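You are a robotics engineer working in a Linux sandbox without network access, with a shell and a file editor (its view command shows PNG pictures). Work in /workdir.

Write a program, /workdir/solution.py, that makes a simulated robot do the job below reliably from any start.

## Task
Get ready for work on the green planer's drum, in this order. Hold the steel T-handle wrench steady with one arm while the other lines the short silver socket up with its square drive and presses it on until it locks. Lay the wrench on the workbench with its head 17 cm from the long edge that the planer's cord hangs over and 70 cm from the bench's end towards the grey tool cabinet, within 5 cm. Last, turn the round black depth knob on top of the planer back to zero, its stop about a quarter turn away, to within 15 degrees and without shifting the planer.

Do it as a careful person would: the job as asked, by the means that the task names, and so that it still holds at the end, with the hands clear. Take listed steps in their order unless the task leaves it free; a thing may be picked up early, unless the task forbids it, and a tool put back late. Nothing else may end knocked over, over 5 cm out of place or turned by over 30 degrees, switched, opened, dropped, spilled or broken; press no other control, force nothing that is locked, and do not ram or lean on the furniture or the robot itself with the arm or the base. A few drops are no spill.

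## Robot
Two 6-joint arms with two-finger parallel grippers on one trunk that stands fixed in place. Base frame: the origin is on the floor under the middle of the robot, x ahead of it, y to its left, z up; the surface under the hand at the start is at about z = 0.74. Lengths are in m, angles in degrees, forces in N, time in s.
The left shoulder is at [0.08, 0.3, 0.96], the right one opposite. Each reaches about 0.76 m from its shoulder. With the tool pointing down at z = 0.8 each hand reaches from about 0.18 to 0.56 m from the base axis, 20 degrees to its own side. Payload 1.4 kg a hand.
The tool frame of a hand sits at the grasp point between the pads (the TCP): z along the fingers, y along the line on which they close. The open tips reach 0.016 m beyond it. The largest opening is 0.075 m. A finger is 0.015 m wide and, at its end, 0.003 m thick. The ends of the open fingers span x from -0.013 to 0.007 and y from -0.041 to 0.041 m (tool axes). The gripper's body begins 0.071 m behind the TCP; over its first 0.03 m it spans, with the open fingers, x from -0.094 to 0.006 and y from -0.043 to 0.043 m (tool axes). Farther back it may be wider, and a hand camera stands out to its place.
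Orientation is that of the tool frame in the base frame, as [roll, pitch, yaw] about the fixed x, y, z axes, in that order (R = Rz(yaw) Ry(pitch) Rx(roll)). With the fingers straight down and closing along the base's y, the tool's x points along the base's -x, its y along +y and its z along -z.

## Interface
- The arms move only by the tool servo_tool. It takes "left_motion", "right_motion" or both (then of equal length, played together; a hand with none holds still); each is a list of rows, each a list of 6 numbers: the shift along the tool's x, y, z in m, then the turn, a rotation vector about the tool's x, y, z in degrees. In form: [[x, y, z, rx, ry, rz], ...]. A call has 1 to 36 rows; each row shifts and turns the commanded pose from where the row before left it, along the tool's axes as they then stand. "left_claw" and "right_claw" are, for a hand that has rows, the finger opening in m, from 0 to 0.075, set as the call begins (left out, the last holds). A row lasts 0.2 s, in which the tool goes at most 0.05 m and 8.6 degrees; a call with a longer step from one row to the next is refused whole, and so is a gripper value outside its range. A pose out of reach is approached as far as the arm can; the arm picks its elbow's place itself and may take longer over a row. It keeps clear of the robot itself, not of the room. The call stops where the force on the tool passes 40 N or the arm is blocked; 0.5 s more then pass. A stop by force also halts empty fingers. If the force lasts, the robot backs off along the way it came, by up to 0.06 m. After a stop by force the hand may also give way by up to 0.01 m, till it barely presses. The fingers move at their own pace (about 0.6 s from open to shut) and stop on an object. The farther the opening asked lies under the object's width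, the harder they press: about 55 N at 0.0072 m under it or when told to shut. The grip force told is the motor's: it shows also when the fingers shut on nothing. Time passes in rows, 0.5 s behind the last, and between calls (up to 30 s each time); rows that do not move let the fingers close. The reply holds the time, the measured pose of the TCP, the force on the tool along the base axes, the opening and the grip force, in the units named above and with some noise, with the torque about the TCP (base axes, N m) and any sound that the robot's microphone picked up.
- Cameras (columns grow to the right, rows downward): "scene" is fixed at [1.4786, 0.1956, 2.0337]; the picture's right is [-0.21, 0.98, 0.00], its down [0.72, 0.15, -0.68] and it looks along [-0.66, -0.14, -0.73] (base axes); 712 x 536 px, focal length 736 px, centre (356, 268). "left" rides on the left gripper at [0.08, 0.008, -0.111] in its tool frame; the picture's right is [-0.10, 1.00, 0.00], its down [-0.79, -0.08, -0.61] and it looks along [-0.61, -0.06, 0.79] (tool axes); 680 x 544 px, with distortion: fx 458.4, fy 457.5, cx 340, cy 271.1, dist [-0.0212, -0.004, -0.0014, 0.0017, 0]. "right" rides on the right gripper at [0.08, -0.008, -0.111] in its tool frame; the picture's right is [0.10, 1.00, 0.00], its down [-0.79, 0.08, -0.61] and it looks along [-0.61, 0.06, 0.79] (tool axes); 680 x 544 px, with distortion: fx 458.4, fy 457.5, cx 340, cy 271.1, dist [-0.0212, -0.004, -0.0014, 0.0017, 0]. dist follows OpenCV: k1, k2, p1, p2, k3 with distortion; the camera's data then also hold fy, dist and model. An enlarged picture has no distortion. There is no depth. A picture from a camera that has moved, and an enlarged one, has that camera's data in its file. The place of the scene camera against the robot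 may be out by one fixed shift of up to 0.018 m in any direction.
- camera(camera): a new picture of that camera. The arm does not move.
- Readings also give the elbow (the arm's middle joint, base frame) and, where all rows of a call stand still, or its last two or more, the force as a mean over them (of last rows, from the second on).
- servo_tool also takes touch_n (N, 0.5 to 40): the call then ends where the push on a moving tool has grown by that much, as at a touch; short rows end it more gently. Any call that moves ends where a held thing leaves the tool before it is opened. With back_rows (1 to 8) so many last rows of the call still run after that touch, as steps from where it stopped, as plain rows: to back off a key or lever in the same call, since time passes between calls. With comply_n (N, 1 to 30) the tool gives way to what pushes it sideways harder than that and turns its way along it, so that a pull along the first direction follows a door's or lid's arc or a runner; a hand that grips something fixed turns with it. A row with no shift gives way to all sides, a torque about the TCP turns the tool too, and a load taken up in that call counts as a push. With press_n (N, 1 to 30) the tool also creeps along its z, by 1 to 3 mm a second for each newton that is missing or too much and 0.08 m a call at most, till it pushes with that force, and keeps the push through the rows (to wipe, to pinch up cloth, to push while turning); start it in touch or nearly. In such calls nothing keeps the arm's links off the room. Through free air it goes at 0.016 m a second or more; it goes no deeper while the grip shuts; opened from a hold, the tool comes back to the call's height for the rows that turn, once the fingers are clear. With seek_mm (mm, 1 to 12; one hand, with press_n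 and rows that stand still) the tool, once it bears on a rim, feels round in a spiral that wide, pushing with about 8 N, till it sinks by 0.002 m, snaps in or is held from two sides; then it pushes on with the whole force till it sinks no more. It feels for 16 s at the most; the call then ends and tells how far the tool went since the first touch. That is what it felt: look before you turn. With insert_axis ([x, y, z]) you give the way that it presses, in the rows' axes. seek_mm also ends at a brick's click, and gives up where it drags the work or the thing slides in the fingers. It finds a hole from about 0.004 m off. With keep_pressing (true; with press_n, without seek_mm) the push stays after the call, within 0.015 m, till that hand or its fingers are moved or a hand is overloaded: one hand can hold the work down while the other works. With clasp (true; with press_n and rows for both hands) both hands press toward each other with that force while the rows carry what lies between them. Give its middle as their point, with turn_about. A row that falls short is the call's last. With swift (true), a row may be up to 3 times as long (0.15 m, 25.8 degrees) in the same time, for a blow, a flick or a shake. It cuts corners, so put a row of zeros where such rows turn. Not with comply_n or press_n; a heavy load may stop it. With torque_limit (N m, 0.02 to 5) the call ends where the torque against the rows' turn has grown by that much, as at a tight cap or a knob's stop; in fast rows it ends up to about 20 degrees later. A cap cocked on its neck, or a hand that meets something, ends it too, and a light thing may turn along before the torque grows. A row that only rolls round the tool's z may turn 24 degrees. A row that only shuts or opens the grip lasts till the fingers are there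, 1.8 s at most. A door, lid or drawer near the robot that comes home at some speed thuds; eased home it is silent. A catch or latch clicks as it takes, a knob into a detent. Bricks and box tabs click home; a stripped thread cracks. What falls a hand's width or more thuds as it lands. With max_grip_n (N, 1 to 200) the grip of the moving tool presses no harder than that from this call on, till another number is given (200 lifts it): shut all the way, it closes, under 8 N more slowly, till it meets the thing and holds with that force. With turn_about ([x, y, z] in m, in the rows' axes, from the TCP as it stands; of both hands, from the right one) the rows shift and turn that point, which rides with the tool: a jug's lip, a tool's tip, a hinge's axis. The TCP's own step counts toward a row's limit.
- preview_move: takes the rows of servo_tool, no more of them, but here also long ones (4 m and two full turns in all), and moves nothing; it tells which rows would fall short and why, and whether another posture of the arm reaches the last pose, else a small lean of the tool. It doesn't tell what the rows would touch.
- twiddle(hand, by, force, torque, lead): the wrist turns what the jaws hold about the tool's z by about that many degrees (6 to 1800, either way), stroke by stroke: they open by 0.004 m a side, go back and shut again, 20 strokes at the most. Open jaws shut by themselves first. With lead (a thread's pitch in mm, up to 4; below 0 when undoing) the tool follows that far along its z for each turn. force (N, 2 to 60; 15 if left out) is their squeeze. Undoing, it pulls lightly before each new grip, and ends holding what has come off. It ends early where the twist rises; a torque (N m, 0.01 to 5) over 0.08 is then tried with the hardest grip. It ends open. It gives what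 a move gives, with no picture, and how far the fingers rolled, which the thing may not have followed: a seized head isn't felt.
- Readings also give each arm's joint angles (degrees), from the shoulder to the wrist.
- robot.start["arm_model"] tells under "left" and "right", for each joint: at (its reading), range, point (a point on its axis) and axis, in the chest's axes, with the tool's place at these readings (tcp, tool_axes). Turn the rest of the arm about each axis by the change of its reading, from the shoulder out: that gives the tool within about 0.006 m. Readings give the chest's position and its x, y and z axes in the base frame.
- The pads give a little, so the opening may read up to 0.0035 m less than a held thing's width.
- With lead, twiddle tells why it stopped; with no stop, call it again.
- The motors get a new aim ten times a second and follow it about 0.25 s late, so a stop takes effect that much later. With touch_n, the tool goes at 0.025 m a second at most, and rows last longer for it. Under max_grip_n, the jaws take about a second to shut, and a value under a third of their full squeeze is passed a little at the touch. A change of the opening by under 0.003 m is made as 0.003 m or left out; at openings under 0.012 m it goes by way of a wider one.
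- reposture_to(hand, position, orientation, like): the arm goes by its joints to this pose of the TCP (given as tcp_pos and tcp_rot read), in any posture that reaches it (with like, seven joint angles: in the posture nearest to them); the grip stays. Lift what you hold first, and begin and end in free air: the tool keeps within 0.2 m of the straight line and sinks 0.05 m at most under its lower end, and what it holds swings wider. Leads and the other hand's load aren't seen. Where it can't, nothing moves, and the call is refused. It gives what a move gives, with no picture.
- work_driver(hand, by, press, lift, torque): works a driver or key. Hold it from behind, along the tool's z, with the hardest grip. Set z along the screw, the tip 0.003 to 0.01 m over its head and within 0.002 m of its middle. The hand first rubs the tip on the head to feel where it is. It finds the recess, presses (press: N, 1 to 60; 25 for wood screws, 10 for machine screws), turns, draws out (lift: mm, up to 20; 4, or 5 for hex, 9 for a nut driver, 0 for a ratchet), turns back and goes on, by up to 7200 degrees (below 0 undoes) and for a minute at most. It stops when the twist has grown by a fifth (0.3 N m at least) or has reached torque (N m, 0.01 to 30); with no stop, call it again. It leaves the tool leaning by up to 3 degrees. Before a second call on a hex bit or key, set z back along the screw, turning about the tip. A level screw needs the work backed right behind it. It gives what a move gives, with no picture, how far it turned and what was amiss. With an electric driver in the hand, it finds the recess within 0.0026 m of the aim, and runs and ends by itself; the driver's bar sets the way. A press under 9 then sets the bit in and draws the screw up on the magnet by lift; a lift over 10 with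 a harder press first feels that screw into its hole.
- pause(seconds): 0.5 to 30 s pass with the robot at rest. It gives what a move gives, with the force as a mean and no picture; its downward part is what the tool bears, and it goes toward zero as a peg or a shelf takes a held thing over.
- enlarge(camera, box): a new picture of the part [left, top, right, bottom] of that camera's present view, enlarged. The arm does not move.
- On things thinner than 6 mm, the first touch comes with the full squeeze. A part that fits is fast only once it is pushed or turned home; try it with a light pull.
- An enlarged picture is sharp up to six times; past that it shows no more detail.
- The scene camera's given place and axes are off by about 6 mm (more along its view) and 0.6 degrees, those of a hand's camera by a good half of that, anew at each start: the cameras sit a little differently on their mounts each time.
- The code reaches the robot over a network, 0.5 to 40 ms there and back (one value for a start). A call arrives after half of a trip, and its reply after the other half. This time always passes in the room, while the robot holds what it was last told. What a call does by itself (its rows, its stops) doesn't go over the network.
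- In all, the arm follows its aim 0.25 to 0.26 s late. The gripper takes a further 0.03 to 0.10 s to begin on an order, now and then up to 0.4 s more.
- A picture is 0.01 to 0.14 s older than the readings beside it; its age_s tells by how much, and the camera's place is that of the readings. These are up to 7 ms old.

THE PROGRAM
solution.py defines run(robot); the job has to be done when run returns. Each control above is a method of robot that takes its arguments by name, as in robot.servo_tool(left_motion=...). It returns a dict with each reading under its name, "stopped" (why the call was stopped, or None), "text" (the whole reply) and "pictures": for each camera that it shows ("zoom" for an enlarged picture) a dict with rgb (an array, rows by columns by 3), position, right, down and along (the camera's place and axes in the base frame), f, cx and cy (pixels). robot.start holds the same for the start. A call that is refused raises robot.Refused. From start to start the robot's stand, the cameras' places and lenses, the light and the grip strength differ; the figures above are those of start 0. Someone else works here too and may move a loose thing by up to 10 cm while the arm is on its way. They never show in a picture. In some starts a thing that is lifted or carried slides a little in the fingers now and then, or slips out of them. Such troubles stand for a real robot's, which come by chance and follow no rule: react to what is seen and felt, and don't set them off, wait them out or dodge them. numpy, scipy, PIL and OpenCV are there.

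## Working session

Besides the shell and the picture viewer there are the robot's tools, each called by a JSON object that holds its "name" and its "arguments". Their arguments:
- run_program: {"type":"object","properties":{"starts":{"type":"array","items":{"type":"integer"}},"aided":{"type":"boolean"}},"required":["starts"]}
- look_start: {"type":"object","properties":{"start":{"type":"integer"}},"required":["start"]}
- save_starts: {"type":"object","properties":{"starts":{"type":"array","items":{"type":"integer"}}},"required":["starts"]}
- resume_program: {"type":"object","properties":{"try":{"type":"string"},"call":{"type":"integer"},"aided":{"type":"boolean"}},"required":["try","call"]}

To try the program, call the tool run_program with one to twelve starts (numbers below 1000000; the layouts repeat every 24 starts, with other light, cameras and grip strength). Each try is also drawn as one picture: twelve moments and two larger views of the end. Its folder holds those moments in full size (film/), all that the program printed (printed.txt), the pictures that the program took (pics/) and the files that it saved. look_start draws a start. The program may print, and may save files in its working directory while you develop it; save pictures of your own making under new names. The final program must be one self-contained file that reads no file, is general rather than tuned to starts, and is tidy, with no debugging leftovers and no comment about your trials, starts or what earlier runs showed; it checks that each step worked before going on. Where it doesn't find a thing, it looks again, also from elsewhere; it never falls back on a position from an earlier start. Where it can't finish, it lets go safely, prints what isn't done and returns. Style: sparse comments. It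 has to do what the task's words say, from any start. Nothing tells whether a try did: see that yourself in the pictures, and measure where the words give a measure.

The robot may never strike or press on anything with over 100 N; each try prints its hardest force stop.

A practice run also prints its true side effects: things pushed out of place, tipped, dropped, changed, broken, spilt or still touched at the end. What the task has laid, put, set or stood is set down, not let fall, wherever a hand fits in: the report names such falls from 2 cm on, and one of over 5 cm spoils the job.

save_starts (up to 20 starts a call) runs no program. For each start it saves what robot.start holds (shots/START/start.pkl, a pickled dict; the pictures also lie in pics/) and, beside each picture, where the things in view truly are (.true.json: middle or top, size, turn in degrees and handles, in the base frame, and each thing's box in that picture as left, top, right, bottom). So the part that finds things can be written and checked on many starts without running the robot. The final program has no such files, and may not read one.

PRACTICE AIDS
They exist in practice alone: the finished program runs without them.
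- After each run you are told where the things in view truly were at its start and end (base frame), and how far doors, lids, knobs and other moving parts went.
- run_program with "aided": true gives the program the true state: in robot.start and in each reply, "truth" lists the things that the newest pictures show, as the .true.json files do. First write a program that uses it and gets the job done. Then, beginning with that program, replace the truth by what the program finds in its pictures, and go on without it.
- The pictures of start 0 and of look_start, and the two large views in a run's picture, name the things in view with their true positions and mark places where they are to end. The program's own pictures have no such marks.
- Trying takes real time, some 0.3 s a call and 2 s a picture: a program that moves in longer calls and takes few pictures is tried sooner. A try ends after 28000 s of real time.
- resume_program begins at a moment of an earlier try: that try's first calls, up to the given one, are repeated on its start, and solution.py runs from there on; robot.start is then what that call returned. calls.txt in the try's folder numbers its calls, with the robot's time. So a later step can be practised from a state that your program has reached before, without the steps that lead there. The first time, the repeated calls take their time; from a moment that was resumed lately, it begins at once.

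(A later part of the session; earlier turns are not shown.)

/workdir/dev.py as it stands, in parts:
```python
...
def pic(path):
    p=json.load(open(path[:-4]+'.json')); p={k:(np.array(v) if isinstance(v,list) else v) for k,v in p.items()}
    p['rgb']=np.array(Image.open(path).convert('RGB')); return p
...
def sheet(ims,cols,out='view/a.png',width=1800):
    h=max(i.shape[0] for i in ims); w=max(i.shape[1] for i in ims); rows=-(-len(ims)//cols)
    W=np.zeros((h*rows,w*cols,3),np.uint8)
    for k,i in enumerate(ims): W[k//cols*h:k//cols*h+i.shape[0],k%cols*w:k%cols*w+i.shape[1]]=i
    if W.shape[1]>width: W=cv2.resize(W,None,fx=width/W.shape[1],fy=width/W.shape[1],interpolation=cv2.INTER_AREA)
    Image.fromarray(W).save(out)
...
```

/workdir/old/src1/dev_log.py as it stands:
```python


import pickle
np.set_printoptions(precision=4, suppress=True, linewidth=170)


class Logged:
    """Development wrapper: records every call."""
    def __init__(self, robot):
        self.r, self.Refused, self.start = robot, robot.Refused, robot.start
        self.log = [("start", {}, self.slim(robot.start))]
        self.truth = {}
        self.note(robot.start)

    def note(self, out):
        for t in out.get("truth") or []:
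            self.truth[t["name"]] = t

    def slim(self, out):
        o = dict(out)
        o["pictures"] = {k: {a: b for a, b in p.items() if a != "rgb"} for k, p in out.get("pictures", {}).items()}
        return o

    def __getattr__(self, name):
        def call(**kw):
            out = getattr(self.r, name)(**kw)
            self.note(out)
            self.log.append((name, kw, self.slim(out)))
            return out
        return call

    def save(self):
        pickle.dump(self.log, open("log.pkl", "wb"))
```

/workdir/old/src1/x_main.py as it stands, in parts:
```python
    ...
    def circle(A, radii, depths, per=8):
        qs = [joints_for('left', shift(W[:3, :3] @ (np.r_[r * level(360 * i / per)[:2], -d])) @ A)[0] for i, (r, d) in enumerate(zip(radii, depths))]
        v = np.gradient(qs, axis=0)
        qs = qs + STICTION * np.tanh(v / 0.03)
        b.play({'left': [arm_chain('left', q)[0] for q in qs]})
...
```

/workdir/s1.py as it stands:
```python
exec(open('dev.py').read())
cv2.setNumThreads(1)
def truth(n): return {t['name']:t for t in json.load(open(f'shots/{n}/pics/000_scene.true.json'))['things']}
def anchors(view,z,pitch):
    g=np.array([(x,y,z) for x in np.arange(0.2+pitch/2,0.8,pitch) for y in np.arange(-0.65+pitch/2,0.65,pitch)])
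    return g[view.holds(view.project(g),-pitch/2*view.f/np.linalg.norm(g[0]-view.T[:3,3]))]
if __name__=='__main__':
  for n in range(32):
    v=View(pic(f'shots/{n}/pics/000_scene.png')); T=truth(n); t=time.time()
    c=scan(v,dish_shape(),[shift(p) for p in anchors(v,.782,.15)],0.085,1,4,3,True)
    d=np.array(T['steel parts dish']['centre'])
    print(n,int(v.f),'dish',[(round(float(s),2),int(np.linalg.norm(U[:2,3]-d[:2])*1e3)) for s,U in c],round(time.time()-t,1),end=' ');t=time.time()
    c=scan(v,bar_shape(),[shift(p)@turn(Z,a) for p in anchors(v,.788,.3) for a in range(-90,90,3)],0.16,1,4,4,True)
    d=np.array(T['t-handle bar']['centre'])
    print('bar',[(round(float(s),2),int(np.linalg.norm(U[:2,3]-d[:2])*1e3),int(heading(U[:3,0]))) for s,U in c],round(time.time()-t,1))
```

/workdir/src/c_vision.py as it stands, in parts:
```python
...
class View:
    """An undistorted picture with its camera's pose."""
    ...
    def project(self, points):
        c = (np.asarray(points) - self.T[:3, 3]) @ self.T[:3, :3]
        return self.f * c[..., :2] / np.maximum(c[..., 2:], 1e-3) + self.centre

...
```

```bash
cd /workdir; cat src/e_bench.py src/dev_log.py src/x_main.py
```

```text
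# ---------------------------------------------------------------- the bench and the dial

CELL = 0.003


def from_above(view, T, xs, ys, step=1):
    """The picture's tones on a grid in the plane z = 0 of frame T, and the grid's pixels."""
    pixels = view.project(apply(T, np.stack(np.broadcast_arrays(xs[:, None], ys, 0), -1)))
    return view.sample(view.smooth(step)[0], pixels), pixels


def long_edge(view):
    """A frame on the bench's near edge, x into the top: there speckled floor gives way to plain wood."""
    xs, ys, found = np.arange(0.05, 0.55, CELL), np.arange(-0.6, 0.6, CELL), []
    for yaw in np.arange(-10, 10.1, 0.5):
        T = shift(0, 0, BENCH) @ turn(Z, yaw)
        tones, pixels = from_above(view, T, xs, ys)
        tone = tones[..., 0]
        rough = np.log(np.sqrt(cv2.blur((tone - cv2.blur(tone, (7, 1))) ** 2, (9, 1)) + 0.01) / tone)
        profile = np.percentile(np.where(view.holds(pixels), rough, 0), (25, 35, 45), axis=1).mean(0)
        mean = np.convolve(profile, np.ones(6) / 6, "valid")
        step = mean[:-6] - mean[6:]
        found.append((step.max(), T @ shift(xs[step.argmax() + 6] - CELL / 2, 0, 0)))
    return max(found, key=lambda f: f[0])


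def bench_end(view, edge, clear):
    """Follows the plain wood along the near edge to the right; gives the y at which it is seen to end, or None."""
    xs, ys = np.arange(0.015, 0.1, CELL), np.arange(0, -1.1, -CELL)
    tones, pixels = from_above(view, edge, xs, ys)
    seen = ~maximum_filter(~view.holds(pixels, 1) | (view.sample(clear, pixels) == 0), (1, 3))
    slope = np.linalg.norm(gaussian_filter1d(tones, 1, axis=1, order=1), axis=2)
    shown = seen.sum(0) >= 12
    if shown.sum() < 20:
        return None
    crossing = np.array([np.percentile(s[k], 30) if k.any() else 0 for s, k in zip(slope.T, seen.T)]) * shown
    crossing /= np.percentile(crossing[shown], 20)
    tone = (tones[..., 0] * seen).sum(0) / np.maximum(seen.sum(0), 1)
    wood = shown & (tone > 0.75 * np.percentile(tone[shown], 75))
    for i in np.nonzero((crossing > 8) & (crossing == maximum_filter(crossing, 7)))[0]:
        if i > 8 and wood[i - 8:i - 2].all() and np.median(crossing[i - 8:i - 2]) < 3.5:
            return ys[i]
        if i > 8 and wood[i + 3:i + 9].all() and np.median(crossing[i + 3:i + 9]) < 3.5:
            continue
        if shown[i - 8:i + 9].all():
            return None
    return None


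def clear_of_arms(view, reply):
    """A mask of the picture that leaves out both arms."""
    mask = np.ones(view.rgb.shape[:2], np.uint8)
    for hand in SIDE:
        T, joints, _ = arm_chain(hand, joints_for(hand, tool_pose(reply, hand))[0])
        gripper = apply(T, [(-0.05, 0.05, -0.08), (-0.05, -0.05, -0.08), (0.06, 0, -0.12), (0, 0, -0.01)])
        for a, b in list(zip(joints, joints[1:])) + [(joints[-1], p) for p in gripper]:
            thickness = 0.14 * view.f / np.linalg.norm(b - view.T[:3, 3])
            cv2.line(mask, *view.project([a, b]).astype(int).tolist(), 0, int(thickness))
    return mask


def read_dial(view, T, reach):
    """Finds the five white numbers on the knob's top near frame T; gives a score and a frame with x at the zero."""
    grid = np.arange(-reach - 0.021, reach + 0.021, MM)
    step = max(1, round(0.7 * MM * view.f / np.linalg.norm(T[:3, 3] - view.T[:3, 3])))
    marks = cv2.morphologyEx(from_above(view, T, grid, grid, step)[0][..., 0], cv2.MORPH_TOPHAT, np.ones((7, 7)))
    light = cv2.GaussianBlur(marks, (0, 0), 1.8)
    face = np.hypot(*np.mgrid[-19:20, -19:20]) < 19.5
    mean, square = (cv2.filter2D(m, -1, face / face.sum())[21:-21, 21:-21] for m in (light, light ** 2))
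    spread = np.sqrt(np.maximum(square - mean ** 2, 0) + 6 ** 2)
    found = []
    for zero in range(0, 360, 2):
        spots = [np.round(21 + 14.7 * level(zero - 60 * k)[:2]).astype(int) for k in range(5)]
        numbers = np.array([light[i:i + len(mean), j:j + len(mean)] for i, j in spots])
        score = ((numbers.mean(0) + numbers.min(0)) / 2 - mean) / spread
        i, j = np.unravel_index(score.argmax(), score.shape)
        found.append((score[i, j], T @ shift(grid[i + 21], grid[j + 21], 0) @ turn(Z, zero)))
    return max(found, key=lambda f: f[0])


def green_parts(view, T, xs, ys):
    """Where the grid shows the planer's green, judged against the picture's own colour cast."""
    pixels = from_above(view, T, xs, ys)[1]
    r, g, b = np.moveaxis(np.log(view.sample(cv2.blur(view.rgb, (3, 3)), pixels) + 10.0), -1, 0)
    return (g - r > np.percentile(g - r, 30) + 0.2) & (g - b > 0.05) & view.holds(pixels)


def pointer_heading(view, knob):
    """The dial is read on the planer's long axis, on the side of the body."""
    grid = np.arange(-0.2, 0.2, MM)
    green = green_parts(view, shift(knob), grid, grid)
    tones = from_above(view, shift(knob), grid, grid)[0]
    gx, gy = (cv2.Sobel(cv2.GaussianBlur(tones, (0, 0), 1.2), cv2.CV_32F, a, 1 - a) for a in (0, 1))
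    xx, yy, xy = (gx * gx).sum(2), (gy * gy).sum(2), (gx * gy).sum(2)
    near = maximum_filter(green, 5)
    angles = np.arctan2(2 * xy, xx - yy)[near] / 2 / RAD % 90
    votes = np.histogram(angles, 90, (0, 90), weights=np.minimum(np.sqrt(xx + yy), 30)[near])[0]
    square = gaussian_filter1d(votes, 1.5, mode="wrap").argmax() + 0.5
    body = heading(grid[np.argwhere(green)].mean(0))
    return body + wrap(square - body, 90)


import pickle
np.set_printoptions(precision=3, suppress=True, linewidth=190)


def tw(T):
    return (twist(T) * [1e3, 1e3, 1e3, 1, 1, 1]).round(1)


class Logged:
    """Development wrapper: records every call."""
    def __init__(self, robot):
        self.r, self.Refused, self.start = robot, robot.Refused, robot.start
        self.log = [("start", {}, self.slim(robot.start))]
        self.truth = {}
        self.keep(robot.start)

    def keep(self, out):
        for t in out.get("truth") or []:
            self.truth[t["name"]] = t

    def slim(self, out):
        o = dict(out)
        o["pictures"] = {k: {a: b for a, b in p.items() if a != "rgb"} for k, p in out.get("pictures", {}).items()}
        return o

    def __getattr__(self, name):
        def call(**kw):
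            out = getattr(self.r, name)(**kw)
            self.keep(out)
            self.log.append((name, kw, self.slim(out)))
            return out
        return call


NOTES, BASE, FITS = [], [0], []


def fmt(x):
    if isinstance(x, (float, np.floating)):
        return "%.4g" % x if abs(x) < 0.1 else "%.2f" % x
    if isinstance(x, tuple):
        return "(" + " ".join(map(fmt, x)) + ")"
    return str(x)


def note(self, *what, view=None, fits=()):
    n = len(self.robot.log) - 1 + BASE[0]
    NOTES.append("%3d %5.1f " % (n, self.reply["time_s"]) + " ".join(map(fmt, what)))
    if view is not None:
        im = view.rgb.copy()
        for k, (shape, T) in enumerate(fits):
            for p in view.outline(shape, T, 7)[1]:
                cv2.circle(im, tuple((p * 8).round().clip(-1e6, 1e6).astype(int).tolist()), 8, [(255, 0, 0), (0, 255, 0), (0, 100, 255)][k % 3], -1, cv2.LINE_AA, 3)
        cv2.putText(im, "%d %s" % (n, what[0]), (4, 22), 0, 0.8, (255, 0, 255), 2)
        cv2.imwrite("fit_%03d_%d.jpg" % (n, len(NOTES)), im[..., ::-1])
        FITS.append((n, what[0], view.T, [T for _, T in fits], view.covers))


def checkpoint(self, name):
    state = {k: v for k, v in self.__dict__.items() if k != "robot"}
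    for v in state["views"].values():
        v.blurred, v.maps = {}, {}
    state["call"] = len(self.robot.log) - 1 + BASE[0]
    state["views"] = {k: dict(v.__dict__, tones=None) for k, v in state["views"].items()}
    pickle.dump(state, open("state_%s.pkl" % name, "wb"))
    self.note("CHECKPOINT", name)


def save(job):
    pickle.dump(job.robot.log, open("log.pkl", "wb"))
    pickle.dump(FITS, open("fits.pkl", "wb"))
    open("notes.txt", "w").write("\n".join(NOTES) + "\n")


def probe(self):
    keep = dict(self.held), self.link, self.roll
    try:
        self.sight(0.01)
    except Trouble:
        pass
    self.held, self.link, self.roll = keep


Job.note, Job.checkpoint, Job.probe = note, checkpoint, probe


def resumed(robot, run, name):
    state = pickle.load(open("/workdir/runs/%s/state_%s.pkl" % (run, name), "rb"))
    BASE[0] = state.pop("call", 0)
    job = Job.__new__(Job)
    job.__dict__.update(state)
    job.robot = Logged(robot)
    for k, d in state["views"].items():
        job.views[k] = View(dict(f=d["f"], cx=d["centre"][0] + .5, cy=d["centre"][1] + .5, position=d["T"][:3, 3], along=d["T"][:3, 2], right=d["T"][:3, 0], rgb=d["rgb"]))
    return job


def run(robot):
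    job = Job(Logged(robot))
    try:
        for name, step in (("socket", job.get_socket), ("wrench", job.get_wrench), ("fitted", job.fit_socket), ("laid", job.lay_wrench), ("parked", lambda: job.park("left")), ("knob", job.zero_knob)):
            step()
            job.checkpoint(name)
    except Trouble as e:
        print("TROUBLE", name, e)
        job.note("TROUBLE", e)
        job.checkpoint("trouble")
        robot.pause(seconds=1)
        job.scene()
    finally:
        save(job)
```

```bash
cd /workdir; cat src/f_job.py
```

```text
# ---------------------------------------------------------------- the job

PAD = shift(-0.003, 0, 0.007)
FINGER = np.array([(6, 0, 16), (6, 3, 16), (-10, 0, 16), (-10, 3, 16), (7, 0, -70), (7, 25, -70), (-55, 0, -70), (-55, 20, -70)]) * MM
WEIGHT = 4.0
GOAL = (0.17, 0.70)


def socket_grip(slant):
    return PAD @ turn(Y, slant) @ turn(X, 180) @ shift(0, 0, -0.039)


def wrench_grip(slant):
    return PAD @ turn(Y, slant) @ shift(0, 0, -0.001)


def fingers(T, width):
    return [hull(apply(T, (FINGER + width / 2 * Y) * [1, side, 1])) for side in (1, -1)]


def in_fingers(shape, grip, width):
    shape.hulls += fingers(inv(grip), width)
    return shape


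def easiest(hand, choices, poses, enough=15):
    """The first choice whose poses leave the joints enough room, else the one that leaves most."""
    return max(choices, key=lambda c: min(enough, *(joints_for(hand, T)[1] for T in poses(c))))


def bar_pose(place, yaw, roll):
    return shift(place) @ turn(Z, yaw) @ turn(X, roll)


def bar_angles(W):
    yaw = heading(W[:3, 0])
    return yaw, np.arctan2(-W[:3, 2] @ level(yaw + 90), W[2, 2]) / RAD % 360


def bench_grid(z, pitch):
    return [np.array([x, y, z]) for x in np.arange(0.2 + pitch / 2, 0.8, pitch) for y in np.arange(-0.65 + pitch / 2, 0.65, pitch)]


def shown_grid(view, z, pitch):
    grid = np.array(bench_grid(z, pitch))
    return grid[view.holds(view.project(grid), -pitch / 2 * view.f / np.linalg.norm(grid[0] - view.T[:3, 3]))]


class Job(Body):
    def __init__(self, robot):
        super().__init__(robot)
        self.held = {}
        self.offsets = []

    def thing(self, hand):
        return self.tool(hand) @ self.held[hand]

    def scene(self):
        return View(self.robot.camera(camera="scene")["pictures"]["scene"])

    def tiles(self, hints, margin=0.18):
        """Enlarged scene views around the hints, then all over the bench, without repeats."""
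        views = []
        for p in list(hints) + bench_grid(BENCH, 0.25):
            if self.views["scene"].holds(self.views["scene"].project(p)) and not any(v.holds(v.project(p), 90) for v in views):
                views.append(self.look("scene", [p], margin))
                yield views[-1]

    def find_socket(self, hints=()):
        shape = socket_shape()
        if not hints:
            view = self.scene()
            hints = [T[:3, 3] for _, T in scan(view, shape, map(shift, shown_grid(view, BENCH, 0.15)), 0.085, 1, 2, 4, True)]
        for view in self.tiles(hints):
            score, T = scan(view, shape, map(shift, shown_grid(view, BENCH, 0.15)), 0.085, 1, 3, 1, True)[0]
            self.note("find socket", score, T[:3, 3])
            if score > 0.36:
                return T[:3, 3]
        raise Trouble("the socket was not found")

    def find_wrench(self, hints=()):
        z = BENCH + DISH_HEIGHT
        if not hints:
            view = self.scene()
            hints = [T[:3, 3] for _, T in scan(view, dish_shape(), map(shift, shown_grid(view, z, 0.15)), 0.085, 1, 4, 3, True)]
        for view in self.tiles(hints):
            poses = [bar_pose(p, yaw, 0) for p in shown_grid(view, z + 0.006, 0.2) for yaw in range(90, 270, 2)]
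            for bar, B in scan(view, bar_shape(), poses, 0.11, 2, 6, 3, True):
                B = refine(view, bar_shape(), B, B, [0.01, 0.004, 0.002, 0.01, 0.5, 2], 6, (2, 1)).T
                head, W = scan(view, wrench_shape(length=14), [B @ turn(X, a) for a in range(0, 360, 10)], 0.03, 1, 3, 1, True)[0]
                self.note("find wrench", bar, head, W[:3, 3], bar_angles(W))
                if bar > 0.3 and head > 0.42:
                    return W
        raise Trouble("the wrench was not found")

    def close_view(self, hand, points, margin):
        view = self.look(hand, points, margin)
        view.covers += fingers(self.tool(hand), self.width(hand))
        return view

    def spot(self, hand, shape, guess, reach, least, tilt=5, turns=(np.eye(4),), roll=0.01):
        """Where a thing lies as the hand's camera sees it."""
        view = self.close_view(hand, apply(guess, [(0, 0, 0.02)]), reach + 0.03)
        depth = min(reach, 0.02) / np.linalg.norm(guess[:3, 3] - view.T[:3, 3])
        fit = search(view, shape, guess, reach, [0.008] * 3 + [tilt, tilt, roll], turns, (1 - depth, 1, 1 + depth))
        self.note("spot", hand, fit.score, tw(inv(guess) @ fit.T), view=view, fits=[(shape, fit.T)])
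        if fit.score < least:
            raise Trouble("the hand's camera does not see what it is to take")
        return fit.T

    def take_socket(self, hand, place, azimuth, slant):
        grip, shape = socket_grip(slant), socket_shape()
        S = shift(place) @ turn(Z, azimuth + 180)
        self.swing(hand, S @ inv(grip) @ shift(0, 0, -0.065), claw=0.045)
        for reach, back in ((0.05, 0.012), (0.01, 0)):
            S = self.spot(hand, shape, S, reach, 0.4, 1.5 if back else 4, tilts((-3, 3), (-3, 3)))
            S = frame(S[:3, 3], S[:3, 2], level(azimuth + 180))
            T = S @ inv(grip)
            self.move(hand, *([T @ shift(0, 0, -0.045)] if back else []), T @ shift(0, 0, -back))
            self.settle(hand)
        self.claw(hand, 0)
        self.note("socket width", self.width(hand), tw(inv(self.want[hand]) @ self.tool(hand)))
        if not 0.012 < self.width(hand) < 0.017:
            raise Trouble("the socket was missed")
        self.offsets.append(S[:3, 3] - place)
        self.held[hand] = grip
        self.move(hand, shift(0, 0, 0.08) @ self.want[hand])

    def stand_socket(self, hand, place, azimuth):
        T = shift(place) @ turn(Z, azimuth + 180) @ inv(self.held[hand])
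        self.swing(hand, shift(0, 0, 0.09) @ T)
        self.move(hand, shift(0, 0, 0.02) @ T)
        self.settle(hand)
        self.lower(hand, T)
        self.release(hand, 0.045)

    def take_wrench(self, W):
        def tool_for(W, slant, roll, swivel=0):
            return shift(W[:3, 3]) @ turn(Z, swivel) @ bar_pose(0 * Z, bar_angles(W)[0], roll) @ inv(wrench_grip(slant))

        place, shape = W[:3, 3], wrench_shape()
        slant, roll = easiest("right", [(s, r) for s in (25, 35, 45) for r in (180, 172)],
                              lambda c: [shift(0, 0, z) @ tool_for(W, *c) for z in (0, 0.07)])
        self.swing("right", tool_for(W, slant, roll, 35) @ shift(0, 0, -0.085), claw=0.05)
        for reach, back in ((0.05, 0.015), (0.012, 0)):
            W = self.spot("right", shape, W, reach, 0.35, 6, tilts((-7, 0, 7), (0,), (-4, 0, 4)) if back else tilts((0,), (0,), (-3, 0, 3)), 4)
            T = tool_for(W, slant, roll)
            self.move("right", *([T @ shift(0, 0, -0.06)] if back else []), T @ shift(0, 0, -back))
            self.settle("right")
        self.claw("right", 0)
        self.note("wrench width", slant, roll, self.width("right"), tw(inv(self.want["right"]) @ self.tool("right")))
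        if not 0.018 < self.width("right") < 0.024:
            raise Trouble("the wrench was missed")
        self.offsets.append(W[:3, 3] - place)
        self.held["right"] = wrench_grip(slant)
        self.load["right"] = (WEIGHT, PAD[:3, 3])
        self.move("right", shift(0, 0, 0.07) @ self.want["right"], pace=0.7)

    def carry_wrench(self, hand, place, yaw, roll):
        """Keeps the sliding bar level on the way."""
        W = self.want[hand] @ self.held[hand]
        start, end = np.r_[W[:3, 3], bar_angles(W)], np.r_[place, yaw, roll]
        end[3] = start[3] + wrap(end[3] - start[3])
        lean = inv(bar_pose(start[:3], *start[3:])) @ W
        steps = [(start + t * (end - start), t) for t in eased(rows_for(W, bar_pose(place, yaw, roll), 0.7))]
        path = [bar_pose(s[:3], *s[3:]) @ blend(lean, np.eye(4), t) @ inv(self.held[hand]) for s, t in steps]
        self.note("carry margin", min(joints_for(hand, T)[1] for T in path))
        self.follow({hand: path})

    def get_socket(self):
        self.edge = long_edge(self.views["scene"])[1]
        station = np.r_[apply(self.edge, [0.16, 0.05, 0])[:2], BENCH]
        place = self.find_socket()
        self.swing("left", shift(-0.05, 0.12, 0.04) @ self.home["left"])
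        self.take_socket("right", place, 0, 20)
        self.stand_socket("right", station, 60)
        view = self.scene()
        self.end = bench_end(view, self.edge, clear_of_arms(view, self.reply))
        self.note("bench", self.edge[:3, 3], heading(self.edge[:3, 0]), self.end)
        if self.end is None:
            self.end = -0.68
        self.swing("right", shift(0, 0, 0.04) @ self.home["right"])
        self.take_socket("left", self.find_socket([station]), -55, 40)

    def get_wrench(self):
        self.swing("left", shift(0, 0, 0.08) @ self.home["left"])
        self.take_wrench(self.find_wrench())
        self.carry_wrench("right", (0.47, 0.04, 0.96), 172, 90)
        self.settle("right")
        self.note("trim", self.trim["right"])

    def held_shape(self, hand, mouth=False):
        shape = wrench_shape(held=True, length=75) if hand == "right" else socket_shape(mouth, held=True)
        return in_fingers(shape, self.held[hand], self.width(hand))

    def drive(self):
        """The tip of the wrench's drive, in the left arm's reckoning."""
        return self.thing("right") @ self.link @ shift(0, 0, TIP)

    def left_for(self, drive, v):
        return drive @ untwist(np.r_[np.multiply(v[:3], MM), v[3:6]]) @ turn(Z, 90 + self.roll) @ inv(self.held["left"])

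    def relative(self):
        v = twist(inv(self.drive()) @ self.thing("left") @ turn(Z, -90 - self.roll))
        return np.r_[v[:3] / MM, v[3:]]

    def peek(self):
        """The right camera looks under the bar into the socket's mouth, to see how its square is turned."""
        self.move("left", self.left_for(self.drive(), (0, -28, 40, 0, 0, 0)), about=self.held["left"])
        W, S = self.thing("right"), self.thing("right") @ inv(self.thing("right") @ self.link) @ self.thing("left")
        view = self.close_view("right", [W[:3, 3], apply(W, [0.03, 0, 0]), S[:3, 3]], 0.035)
        shapes = self.held_shape("right"), self.held_shape("left", True)
        wrench = search(view, shapes[0], W, 0.008, [0.003, 0.003, 0.003, 2, 4, 5], tilts((0,), (-4, 0, 4), (-6, -2, 2, 6)), (0.96, 1, 1.04))
        view.covers += [moved_hull(wrench.T, h) for h in wrench_shape(length=BAR / MM).hulls]
        socket = search(view, shapes[1], S, 0.022, [0.008] * 3 + [4, 4, 8], tilts((-3, 3), (-3, 3), range(-45, 45, 15)), (0.92, 1, 1.08))
        square = Shape().polygon(4, 12.97, 0)
        square.hulls = []
        angles = np.arange(-45, 45, 2)
        votes = np.array([edge_terms(view, square, socket.T @ turn(Z, a), 6, 1, 2)[1].max(1).mean() for a in angles])
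        seen = socket.T @ turn(Z, angles[votes.argmax()])
        socket = refine(view, shapes[1], seen, seen, [0.002] * 3 + [3, 3, 3], 9, (2, 1))
        self.held["right"] = inv(self.tool("right")) @ wrench.T
        relative = inv(wrench.T) @ socket.T
        expected = heading((inv(W) @ S)[:3, 0])
        off = wrap(heading(relative[:3, 0]), 90)
        self.link = inv(wrench.T) @ self.thing("left") @ inv(relative @ turn(Z, wrap(expected - heading(relative[:3, 0]))))
        self.roll = wrap(expected - 90 - off + 40, 90) - 40
        self.note("peek", wrench.score, socket.score, votes.max(), np.median(votes), "off", off, "roll", self.roll, "W", tw(inv(W) @ wrench.T), "link", tw(self.link),
                  view=view, fits=[(shapes[0], wrench.T), (shapes[1], socket.T)])
        if min(wrench.score, socket.score) < 0.3:
            raise Trouble("the socket's mouth was not seen")
        return off

    def sight(self, reach):
        """The left camera measures socket and drive against each other."""
        W, S, before = self.thing("right") @ self.link, self.thing("left"), self.relative()
        view = self.close_view("left", [W[:3, 3], apply(S, 0.04 * Z)], 0.018)
        shapes = self.held_shape("right"), self.held_shape("left")
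        socket = search(view, shapes[1], S, reach, [reach / 2] * 3 + [3, 3, 0.01], scales=(0.97, 1, 1.03), spins=(-3, 0, 3))
        view.covers += [moved_hull(socket.T, h) for h in socket_shape().hulls]
        wrench = search(view, shapes[0], W, reach, [reach / 2] * 3 + [3, 3, 3], scales=(0.96, 1, 1.04), spins=np.arange(-6, 7, 1.5))
        self.held["left"] = inv(self.tool("left")) @ socket.T
        self.link = inv(self.thing("right")) @ wrench.T
        self.roll += self.relative()[5] - before[5]
        self.note("sight", wrench.score, socket.score, "read", before.round(1), "seen", self.relative().round(1), "S", tw(inv(S) @ socket.T),
                  view=view, fits=[(shapes[0], wrench.T), (shapes[1], socket.T)])
        if min(wrench.score, socket.score) < 0.3:
            raise Trouble("socket and drive were not seen together")
        return self.relative()

    def steer(self, drive, start, *keys):
        """Leads the socket through keys: rows, then its place, its turn and the force on it, in the drive's axes."""
        states = [np.array(start, float)]
        for rows, *key in keys:
            states += list(np.linspace(states[-1], np.concatenate(key), rows + 1)[1:])
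        points = {"left": self.held["left"][:3, 3], "right": apply(self.held["right"], TIP * Z)}
        self.follow({"left": [self.left_for(drive, v) for v in states[1:]], "right": [self.want["right"]] * (len(states) - 1)},
                    {h: [(SIDE[h] * drive[:3, :3] @ v[6:], points[h]) for v in states[1:]] for h in SIDE})
        self.note("steer", self.relative().round(1), self.reply["left_force"], self.reply["right_force"], self.heard)
        return states[-1]

    def catch(self, corner):
        """Dips one corner of the drive into the tilted mouth, slides its walls against it and rights the socket."""
        side = np.r_[corner, 0]
        tilt = 9 * np.cross(Z, side)
        above = np.r_[4.5 * side + 5 * Z, tilt, 0, 0, 0]
        for _ in range(3):
            self.move("left", self.left_for(self.drive(), above), about=self.held["left"])
            if np.abs(self.sight(0.008)[:3] - above[:3]).max() < 2:
                break
        drive, against = self.drive(), -3 * side - 3 * Z
        state = self.steer(drive, above, (6, 4.5 * side - Z, tilt, -2.5 * Z), (7, -2 * Z, tilt, against),
                           (2, -2 * Z, tilt + 5 * Z, against), (3, -2 * Z, tilt - 5 * Z, against), (2, -2 * Z, tilt, against))
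        state = self.steer(drive, state, (8, -5 * Z, -0.3 * tilt, -2 * side - 5 * Z),
                           *[(2, -10 * Z, 3 * level(a), -6 * Z) for a in (0, 90, 180, 270)], (1, -10 * Z, 0 * Z, -6 * Z))
        return drive, state

    def press(self, drive, state):
        """Presses the socket home and tries it with a light pull; tells whether it held."""
        self.heard = ""
        for push in (20, 26, 32, 38):
            state = self.steer(drive, state, (6 if push == 20 else 3, -15 * Z, 0 * Z, -push * Z))
            if "snap" in self.heard:
                break
        state = self.steer(drive, state, (6, -15 * Z, 0 * Z, 0 * Z), (4, -15 * Z, 0 * Z, 7 * Z))
        locked = self.relative()[2] < 3
        return locked, self.steer(drive, state, (4, (-15 if locked else 15) * Z, 0 * Z, 0 * Z))

    def fit_socket(self):
        self.link, self.roll = np.eye(4), -25
        self.swing("left", self.left_for(self.drive(), (0, -28, 75, 0, 0, 0)))
        self.settle("left")
        for _ in range(3):
            if abs(self.peek()) < 12:
                break
        self.move("left", self.left_for(self.drive(), (0, 0, 25, 0, 0, 0)), self.left_for(self.drive(), (0, 0, 13, 0, 0, 0)), about=self.held["left"])
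        self.sight(0.01)
        self.checkpoint("aligned")
        self.join()

    def join(self):
        corners = sorted([(1, -1), (-1, -1), (1, 1), (-1, 1)], key=lambda c: -min(10, joints_for(
            "left", self.left_for(self.drive(), (0, 0, 0, -9 * c[1], 9 * c[0], 0)))[1]))
        for corner in corners * 2:
            drive, state = self.catch(corner)
            place = self.relative()
            self.note("caught", corner, place)
            if place[2] < -8 and np.hypot(*place[:2]) < 11:
                locked, state = self.press(drive, state)
                if locked:
                    return
            self.steer(drive, state, (4, state[:3], 0 * Z, 0 * Z), (8, 15 * Z, 0 * Z, 0 * Z))
            self.sight(0.012)
        raise Trouble("the socket did not go on")

    def goal(self):
        return apply(self.edge, [GOAL[0], self.end + GOAL[1], 0])

    def hand_over(self):
        """The left hand takes the wrench's weight by the socket, and the right lets go."""
        self.held["left"] = self.held["left"] @ turn(Z, -90 - self.roll) @ shift(0, 0, -SEAT)
        self.load = {"left": (WEIGHT, self.held["left"][:3, 3]), "right": (0, np.zeros(3))}
        self.follow({h: [self.want[h]] * 3 for h in SIDE})
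        self.claw("right", 0.06)
        del self.held["right"]
        self.move("right", self.want["right"] @ shift(0, 0, -0.07))
        self.trim["right"] = np.zeros(6)
        self.swing("right", shift(0, 0, 0.06) @ self.home["right"])

    def lay_wrench(self):
        self.hand_over()
        place = np.r_[(self.goal() + self.offsets[1])[:2], BENCH + 0.016] - 0.007 * Y
        yaw, roll = easiest("left", [(y, r) for r in (70, 66) for y in (177, 170, 163)],
                            lambda c: [bar_pose(place + z * Z, *c) @ inv(self.held["left"]) for z in (-0.01, 0.06)])
        self.carry_wrench("left", place + 0.055 * Z, yaw, roll)
        self.settle("left")
        self.note("over goal", place, yaw, roll, self.trim["left"])
        self.lower("left", bar_pose(place + 0.015 * Z, yaw, roll) @ inv(self.held["left"]))
        self.release("left", 0.04)

    def release(self, hand, width):
        self.note("down", self.thing(hand)[:3, 3], self.want[hand][2, 3] - self.tool(hand)[2, 3])
        self.load[hand] = (0, np.zeros(3))
        self.move(hand, shift(0, 0, self.tool(hand)[2, 3] - self.want[hand][2, 3] - 0.001) @ self.want[hand])
        self.claw(hand, width)
        del self.held[hand]
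        self.move(hand, shift(0, 0, 0.03) @ self.want[hand] @ shift(0, 0, -0.06))
        self.trim[hand] = np.zeros(6)

    def find_dial(self):
        """The knob's top in the scene, with x at the heading where the zero belongs."""
        xs, ys = np.arange(0.2, 0.9, 0.005), np.arange(-0.7, 0.7, 0.005)
        green = cv2.GaussianBlur(green_parts(self.scene(), shift(0, 0, BENCH + 0.07), xs, ys).astype(np.float32), (0, 0), 14)
        i, j = np.unravel_index(green.argmax(), green.shape)
        planer = np.array([xs[i], ys[j], BENCH + KNOB_HEIGHT])
        view = self.look("scene", [planer], 0.2)
        score, dial = read_dial(view, shift(planer), 0.24)
        self.note("find dial", score, dial[:3, 3], heading(dial[:3, 0]), view=view, fits=[(knob_shape(), dial)])
        if score < 1.7:
            raise Trouble("the depth knob was not found")
        return shift(dial[:3, 3]) @ turn(Z, pointer_heading(view, dial[:3, 3]))

    def depth_setting(self, knob):
        """Degrees that the knob stands from zero."""
        view = self.look("scene", [knob[:3, 3]], 0.05)
        score, dial = read_dial(view, knob, 0.015)
        angle = wrap(heading((inv(knob) @ dial)[:3, 0]) - 120) + 120
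        self.note("dial", score, angle, heading(knob[:3, 0]), view=view, fits=[(knob_shape(), dial)])
        if score < 1.7:
            raise Trouble("the dial could not be read")
        return angle

    def turn_knob(self, place, angle):
        """Turns the knob clockwise in strokes, with a grip light enough to slip at its stop."""
        def tool_for(azimuth, slant):
            return shift(place) @ turn(Z, azimuth) @ turn(Y, 180 - slant) @ inv(PAD)

        strokes = int(angle / 52) + 1
        arc = angle / strokes
        first, slant = easiest("left", [(a, s) for s in (25, 32, 40) for a in (25, 15, 35)],
                               lambda c: [shift(0, 0, z) @ tool_for(c[0] - a, c[1]) for a in (0, arc) for z in (-0.01, 0.06)])
        self.note("knob grip", first, slant, arc)
        self.swing("left", shift(0, 0, 0.07) @ tool_for(first, slant), claw=0.064)
        for stroke in range(strokes):
            for reach, height in ((0.05, 0.022), (0.012, -0.006))[stroke > 0:]:
                place = self.spot("left", knob_shape(), shift(place), reach, 0.3, 3, tilts((-3, 3), (-3, 3)))[:3, 3]
                self.move("left", shift(0, 0, height) @ tool_for(first, slant))
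                self.settle("left")
            self.claw("left", 0, 12)
            self.note("knob width", self.width("left"), tw(inv(self.want["left"]) @ self.tool("left")))
            if not 0.042 < self.width("left") < 0.051:
                raise Trouble("the knob was missed")
            self.follow({"left": [shift(0, 0, -0.006) @ tool_for(first - t * arc, slant) for t in eased(int(5 + arc / 3))]})
            self.note("turned", tw(inv(self.want["left"]) @ self.tool("left")), self.reply["left_force"], self.reply["left_ft_torque"], self.heard)
            self.claw("left", 0.064)
            self.move("left", shift(0, 0, 0.028) @ self.want["left"])
            if stroke + 1 < strokes:
                self.follow({"left": [shift(0, 0, 0.022) @ tool_for(first - (1 - t) * arc, slant) for t in eased(int(5 + arc / 5))]})
        self.move("left", shift(0, 0, 0.06) @ self.want["left"])
        self.park("left")

    def park(self, hand):
        self.trim[hand] = np.zeros(6)
        self.swing(hand, shift(-0.03, 0, 0.06) @ self.home[hand])

    def zero_knob(self):
        knob = self.find_dial()
        for _ in range(4):
            angle = self.depth_setting(knob)
            if angle < 7:
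                return
            self.turn_knob(knob[:3, 3] + self.offsets[1] * [1, 1, 0], angle + 2)
        raise Trouble("the knob did not come to zero")
```

```bash
cd /workdir; cat dev.py sub.py nt.sh; cat src/x_exp4.py; ls runs | tail -20; ls runs/025*/ runs/025*16/pics; ls *.py
```

```text
import json,pickle,sys,time,glob,os
from PIL import Image
for f in ('a_geom','b_body','c_vision','d_shapes','e_bench'):
    if os.path.exists(f'/workdir/src/{f}.py'): exec(open(f'/workdir/src/{f}.py').read())
np.set_printoptions(precision=2,suppress=True,linewidth=170)
def pic(path):
    p=json.load(open(path[:-4]+'.json')); p={k:(np.array(v) if isinstance(v,list) else v) for k,v in p.items()}
    p['rgb']=np.array(Image.open(path).convert('RGB')); return p
def draw(view,items,scale=1,crop=None,text=''):
    im=cv2.resize(view.rgb,None,fx=scale,fy=scale,interpolation=cv2.INTER_CUBIC)
    for k,(shape,T) in enumerate(items):
        _,px,n=view.outline(shape,T,7/scale)
        for p in px: cv2.circle(im,tuple((((p+.5)*scale-.5)*8).round().clip(-1e6,1e6).astype(int).tolist()),7,[(255,0,0),(0,255,0),(0,100,255),(255,0,255)][k%4],-1,cv2.LINE_AA,3)
    if crop: im=im[int(crop[1]*scale):int(crop[3]*scale),int(crop[0]*scale):int(crop[2]*scale)].copy()
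    cv2.putText(im,text,(4,18),0,0.6,(255,0,255),2)
    return im
def sheet(ims,cols,out='view/a.png',width=1800):
    h=max(i.shape[0] for i in ims); w=max(i.shape[1] for i in ims); rows=-(-len(ims)//cols)
    W=np.zeros((h*rows,w*cols,3),np.uint8)
    for k,i in enumerate(ims): W[k//cols*h:k//cols*h+i.shape[0],k%cols*w:k%cols*w+i.shape[1]]=i
    if W.shape[1]>width: W=cv2.resize(W,None,fx=width/W.shape[1],fy=width/W.shape[1],interpolation=cv2.INTER_AREA)
    Image.fromarray(W).save(out)
def tw(T): return (twist(T)*[1e3,1e3,1e3,1,1,1]).round(2)
def pictures_of(run):
    """(file, log index, reply with latest readings and truth) for each picture taken"""
    log=pickle.load(open(f'runs/{run}/log.pkl','rb'))
    files=sorted((f for f in glob.glob(f'runs/{run}/pics/*.png') if not os.path.basename(f).startswith('000')),key=lambda f:int(os.path.basename(f).split('_')[0]))
    out=[];state={};truth={}
    for i,(n,kw,o) in enumerate(log):
        if 'left_tcp_pos' in o: state=o
        truth=dict(truth,**{t['name']:t for t in o.get('truth') or []})
        if n in('camera','enlarge'): out.append([None,i,kw['camera'],state,truth])
    files=files[len(files)-len(out):]
    for o,f in zip(out,files): o[0]=f
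    return out
def fits_of(run):
    """call, name, View, poses for each noted fit"""
    out=[]; P={i:f for f,i,c,st,tr in pictures_of(run)}; F=pickle.load(open(f'runs/{run}/fits.pkl','rb'))
    base=F[0][0]-min(P,key=lambda i:np.abs(View(pic(P[i])).T-F[0][2]).sum()) if F else 0
    for n,name,T,poses,covers in F:
        v=View(pic(P[n-base])); v.covers=covers; out.append((n,name,v,poses))
    return out
def sub(f,a,b):
    f='/workdir/src/'+f+'.py'; s=open(f).read(); assert s.count(a)==1,(f,s.count(a),a); open(f,'w').write(s.replace(a,b))
def cut(f,a,b,new):
    f='/workdir/src/'+f+'.py'; s=open(f).read(); i=s.index(a); j=s.index(b,i+1) if b else len(s); open(f,'w').write(s[:i]+new+s[j:])
cat /workdir/runs/$1/notes.txt | sed -e 's/ S \[.*//' -e 's/ read .* seen/ seen/' -e 's/  */ /g' -e 's/\[ /[/g' | tail -n +${2:-1} | cut -c1-170


def run(robot):
    job = self = Job(Logged(robot))
    try:
        self.edge = long_edge(self.views["scene"])[1]
        self.swing("right", shift(0.36, -0.04, 0.92) @ turn(Z, 40) @ turn(Y, 160))
        self.scene()
        for y in (-0.45, -0.55, -0.65):
            self.swing("right", shift(apply(self.edge, [0.07, y, 0.09])) @ turn(Z, -70) @ turn(Y, 180))
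            self.settle("right")
            self.robot.enlarge(camera="right", box=[0, 0, 680, 544])
    except Trouble as e:
        print("TROUBLE", e)
    finally:
        save(job)
021_start5
022_start5
023_start24
023_start25
023_start26
023_start27
023_start28
023_start29
023_start30
023_start31
024_start16
024_start17
024_start36
024_start40
024_start44
024_start58
025_start16
025_start17
025_start36
025_start40
runs/025_start16/:
calls.txt
film
film.png
fits.pkl
log.pkl
notes.txt
pics
printed.txt
solution.py

runs/025_start16/pics:
000_left.json
000_left.png
000_right.json
000_right.png
000_scene.json
000_scene.png
002_scene.json
002_scene.png
005_zoom.json
005_zoom.png
007_zoom.json
007_zoom.png
010_zoom.json
010_zoom.png

runs/025_start17/:
calls.txt
film
film.png
fits.pkl
log.pkl
notes.txt
pics
printed.txt
solution.py

runs/025_start36/:
calls.txt
film
film.png
fits.pkl
log.pkl
notes.txt
pics
printed.txt
solution.py

runs/025_start40/:
calls.txt
film
film.png
fits.pkl
log.pkl
notes.txt
pics
printed.txt
solution.py
cal.py
chk.py
dev.py
f1.py
f2.py
f3.py
f4.py
g1.py
g2.py
g3.py
g4.py
g5.py
g6.py
g7.py
g8.py
g9.py
h1.py
h2.py
h3.py
h4.py
h5.py
j1.py
j2.py
k1.py
k2.py
k3.py
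k4.py
k5.py
k6.py
lg.py
mont.py
s1.py
s2.py
s3.py
s4.py
s5.py
s6.py
s7.py
solution.py
sub.py
```

```bash
cd /workdir; cat s6.py; cat runs/023_start28/notes.txt | cut -c1-220
```

```text
exec(open('dev.py').read())
items=[]
for r in sorted(glob.glob('runs/023_*')):
    r=r[5:]
    for n,name,v,poses in fits_of(r):
        if name=='find dial': items.append((r,v,poses[0][:3,3]))
for r in sorted(glob.glob('runs/017_*')):
    v=View(pic(sorted(glob.glob(r+'/pics/*zoom*.png'))[-1])); p=v.on_level(v.centre,.836)
    items.append((r[5:],v,read_dial(v,shift(p),.2)[1][:3,3]))
pickle.dump([(r,dict(f=v.f,cx=v.centre[0]+.5,cy=v.centre[1]+.5,position=v.T[:3,3],along=v.T[:3,2],right=v.T[:3,0],rgb=v.rgb),k) for r,v,k in items],open('/tmp/knobs.pkl','wb'))
ims=[]
for r,v,k in items:
    grid=np.arange(-.12,.12,MM); gy=np.arange(-.08,.32,MM)
    px=from_above(v,shift(k),grid,gy)[1]; im=v.sample(v.rgb,px).copy(); g=green_parts(v,shift(k),grid,gy)
    im[g^cv2.erode(g.astype(np.uint8),np.ones((3,3))).astype(bool)]=(255,255,0)
    cv2.putText(im,'%s %.0f'%(r[9:],pointer_heading(v,k)),(4,18),0,.6,(255,0,255),2); ims.append(im)
sheet(ims,5,width=1800)
  2   0.0 find socket 0.50 [ 0.471 -0.229  0.74 ]
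  5   5.9 spot right 0.57 [-9.3 15.6  0.4 -1.1  0.9 -0. ]
  7   9.3 spot right 0.62 [ 0.4  2.9 -1.3  0.3  1.3  0. ]
  9  13.2 socket width 0.0148 [ 0.7 -0.6 -0.1  0.1  0.2  0.1]
 17  31.4 down [0.41  0.059 0.741] -0.009248
 21  37.2 bench [0.249 0.004 0.74 ] 1.00 -0.65
 23  41.4 find socket 0.52 [0.409 0.058 0.74 ]
 25  45.9 spot left 0.45 [-15.   11.1   8.3   0.6  -1.2   0. ]
 28  51.5 spot left 0.46 [ 1.2 -0.9 -0.9  0.2 -0.9  0. ]
 30  55.7 socket width 0.0144 [-1.2  0.   0.4  0.1 -0.  -0.3]
 31  58.0 CHECKPOINT socket
 34  62.1 find wrench 0.45 0.47 [ 0.544 -0.087  0.788] (136.10 200.00)
 36  67.5 spot right 0.54 [-12.1  -1.4  -0.6  -7.6   0.2   0.6]
 41  78.3 spot right 0.54 [-1.7 -6.1  3.4  0.1 -0.2  0.3]
 44  84.4 wrench width 25 180 0.0208 [-1.8 -0.1 -4.2  0.1  0.2  0.3]
 45  87.2 carry margin 17.44
 47  95.9 trim [-0.02   0.438 -0.127 -1.2   -0.062  0.214]
 47  95.9 CHECKPOINT wrench
 51 104.9 peek 0.57 0.73 0.97 0.49 off -1.97 roll -23.28 W [-1.3 -0.2  4.5  0.3  0.4  0. ] link [ 1.1 -0.3  4.6  5.7 -4.4  0.2]
 53 109.0 sight 0.56 0.58 read [-0.3 -0.2 13.2 -0.2  0.   0.2] seen [ 1.6 -0.  14.4  1.4 -1.4  0.2] S [-1.6  0.2 -1.2  0.9  3.5 -0. ]
 53 109.0 CHECKPOINT aligned
 55 112.2 sight 0.58 0.54 read [ 5.6 -6.3  4.8  8.8  9.   0.3] seen [ 4.4 -5.   5.1  9.3  9.8  0.3] S [-0.1 -0.2 -0.2  0.1 -0.3 -0. ]
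 56 118.0 steer [-3.2  4.3 -8.   8.3  8.4 -0.4] [-5.8, 0.2, -2.6] [1.2, -1.5, -0.1] 
 57 122.3 steer [ -2.6   0.7 -17.3  -0.   -1.   -0.1] [4.2, 3.4, -0.6] [-3.9, -4.2, -2.4] 
 57 122.3 caught (1 -1) [ -2.643   0.735 -17.333  -0.016  -0.993  -0.15 ]
 58 124.5 steer [ -4.2   0.1 -25.8  -0.3  -0.7  -1.1] [-0.2, 16.4, -1.7] [-7.2, -18.3, 0.3] snap
 59 127.4 steer [-0.6 -0.7 -9.6  0.2  1.2 -1.2] [3.7, -4.9, 1.6] [1.5, 7.4, -4.8] snap
 60 129.2 steer [ -1.4  -0.3 -14.5   0.4   0.4  -1.1] [-4.2, -0.8, -1.7] [-4.3, -0.3, -0.7] snap
 60 129.2 CHECKPOINT fitted
 64 140.8 carry margin 27.33
 68 149.9 over goal [0.418 0.032 0.756] 177 70 [-0.276  0.592  0.705 -0.272 -0.873  1.43 ]
 69 152.5 down [0.422 0.023 0.797] -0.01915
 72 158.5 CHECKPOINT laid
 73 163.2 CHECKPOINT parked
 75 163.2 find dial 2.26 [0.629 0.29  0.836] 180.00
 76 163.2 dial 2.32 90.00 90.50
 76 163.2 knob grip 25 32 46.00
 78 167.2 spot left 0.45 [-3.2 -4.3  7.  -0.7 -0.2 -0. ]
 83 175.9 spot left 0.49 [-0.1  0.5 -1.4 -0.7 -0.5 -0. ]
 85 180.9 knob width 0.0484 [-0.8 -0.3 -0.1 -0.2 -0.3  0.3]
 86 185.9 turned [-0.1  4.1 -1.7 -1.   0.3 -0.3] [4.9, 0.2, 2.6] [0.08, -0.02, 0.11] snapclick
 90 193.7 spot left 0.48 [ 0.2 -0.  -0.2 -0.6 -0.4  0. ]
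 92 198.8 knob width 0.0492 [ 0.3  0.1  1.  -0.1 -0.1  0.2]
 93 203.8 turned [ 1.5  4.3 -0.7 -0.9  0.4 -0.4] [-1.2, 0.6, 1.3] [0.03, -0.03, 0.1] snapclickclick
 98 213.2 dial 2.24 0 90.50
 98 213.2 CHECKPOINT knob
```

```bash
cd /workdir; export OMP_NUM_THREADS=1; cat s3.py; echo ------; cat s7.py; ls shots/0 shots/0/pics; python - <<'E'
import json
for t in json.load(open('/workdir/shots/0/pics/000_scene.true.json')): print(t)
E
```

```text
exec(open('s1.py').read().split("if __name__")[0])
ims=[]
for n in range(72):
    v=View(pic(f'shots/{n}/pics/000_scene.png')); T=truth(n); t=time.time(); st=pickle.load(open(f'shots/{n}/start.pkl','rb'))
    d=np.array(T['steel parts dish']['centre']); x0,y0=d[0]-.3,d[1]-.57
    c=scan(v,dish_shape(),[shift(p) for p in anchors(v,.782,.15)],0.085,1,4,3,True); off=(c[0][1][:2,3]-d[:2])*1e3
    a=long_edge(v); E=a[1]
    m=clear_of_arms(v,st)
    y=bench_end(v,E,m)
    if y is None:
        print(n,'none',end=' | ' if n%6!=5 else '\n'); im=(v.rgb*(0.6+0.4*m[...,None])).astype(np.uint8)
        p=v.project(np.array([x0+off[0]/1e3,y0+off[1]/1e3,.74])); cv2.circle(im,tuple(p.astype(int).tolist()),5,(255,0,0),1); cv2.putText(im,str(n),(4,100),0,0.8,(255,0,255),2); ims.append(im[60:400,:360]); continue
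    g=apply(E,[.17,y+.7,0])[:2]*1e3-off-np.array([x0+.17,y0+.7])*1e3
    print(n,g.round(),off.round(),end=' | ' if n%6!=5 else '\n')
sheet(ims,6)
------
exec(open('dev.py').read())
for n in range(72):
    v=View(pic(f'shots/{n}/pics/000_scene.png')); T={t['name']:t for t in (lambda j: j if isinstance(j,list) else j['things'])(json.load(open(f'shots/{n}/pics/000_scene.true.json')))}
    d=np.array(T['steel parts dish']['centre']); x0,y0=d[0]-.3,d[1]-.57
    px=v.project(np.array([[x0+x,y0,.74] for x in (0.015,.05,.1,.2,.3)]))
    m=np.minimum(px,v.size-px).min(1)
    if m[:3].max()<25: print(n,m.round(),v.T[:3,3],v.f)
shots/0:
pics
start.pkl

shots/0/pics:
000_left.json
000_left.png
000_left.true.json
000_right.json
000_right.png
000_right.true.json
000_scene.json
000_scene.png
000_scene.true.json
time_s
things
```

```bash
cd /workdir; export OMP_NUM_THREADS=1; cat > s8.py <<'E'
exec(open('dev.py').read())
def truth(n): return {t['name']:t for t in json.load(open(f'shots/{n}/pics/000_scene.true.json'))['things']}
ims=[]
for n in (0,1,2,16,17,36,40,26):
    v=View(pic(f'shots/{n}/pics/000_scene.png')); T=truth(n)
    d=np.array(T['steel parts dish']['centre']); x0,y0=d[0]-.3,d[1]-.57
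    im=v.rgb.copy()
    for x in np.arange(0,.7,.05):
        cv2.circle(im,tuple(v.project(np.array([x0+x,y0,.74])).astype(int).tolist()),1,(255,0,0),-1)
    cv2.putText(im,str(n),(4,20),0,0.8,(255,0,255),2); ims.append(im[:460,:440])
sheet(ims,4)
print({k:(t.get('centre'),t.get('size')) for k,t in truth(0).items()})
E
python s8.py
```

```text
{'sliding t-handle': ([0.543, -0.157, 0.781], [0.022, 0.022, 0.048]), 'workbench middle': (None, [1.12, 0.48]), 'planer depth knob': ([0.633, 0.222, 0.814], None), 'ten millimetre socket': ([0.47, -0.3, 0.762], [0.022, 0.022, 0.044]), 'try square': ([0.381, 0.384, 0.744], [0.299, 0.135, 0.012]), 't-handle bar': ([0.543, -0.154, 0.788], None), 'steel parts dish': ([0.55, -0.15, 0.761], [0.15, 0.146, 0.042]), 'electric planer': ([0.624, 0.358, 0.813], [0.339, 0.144, 0.146]), 'planer front shoe': ([0.633, 0.228, 0.744], None), 'wax tin lid': ([0.55, -0.65, 0.767], [0.104, 0.104, 0.01]), 'wax tin': ([0.55, -0.65, 0.755], [0.1, 0.1, 0.03]), 'clamp bolt': ([0.698, 0.049, 0.745], [0.014, 0.014, 0.021])}
```

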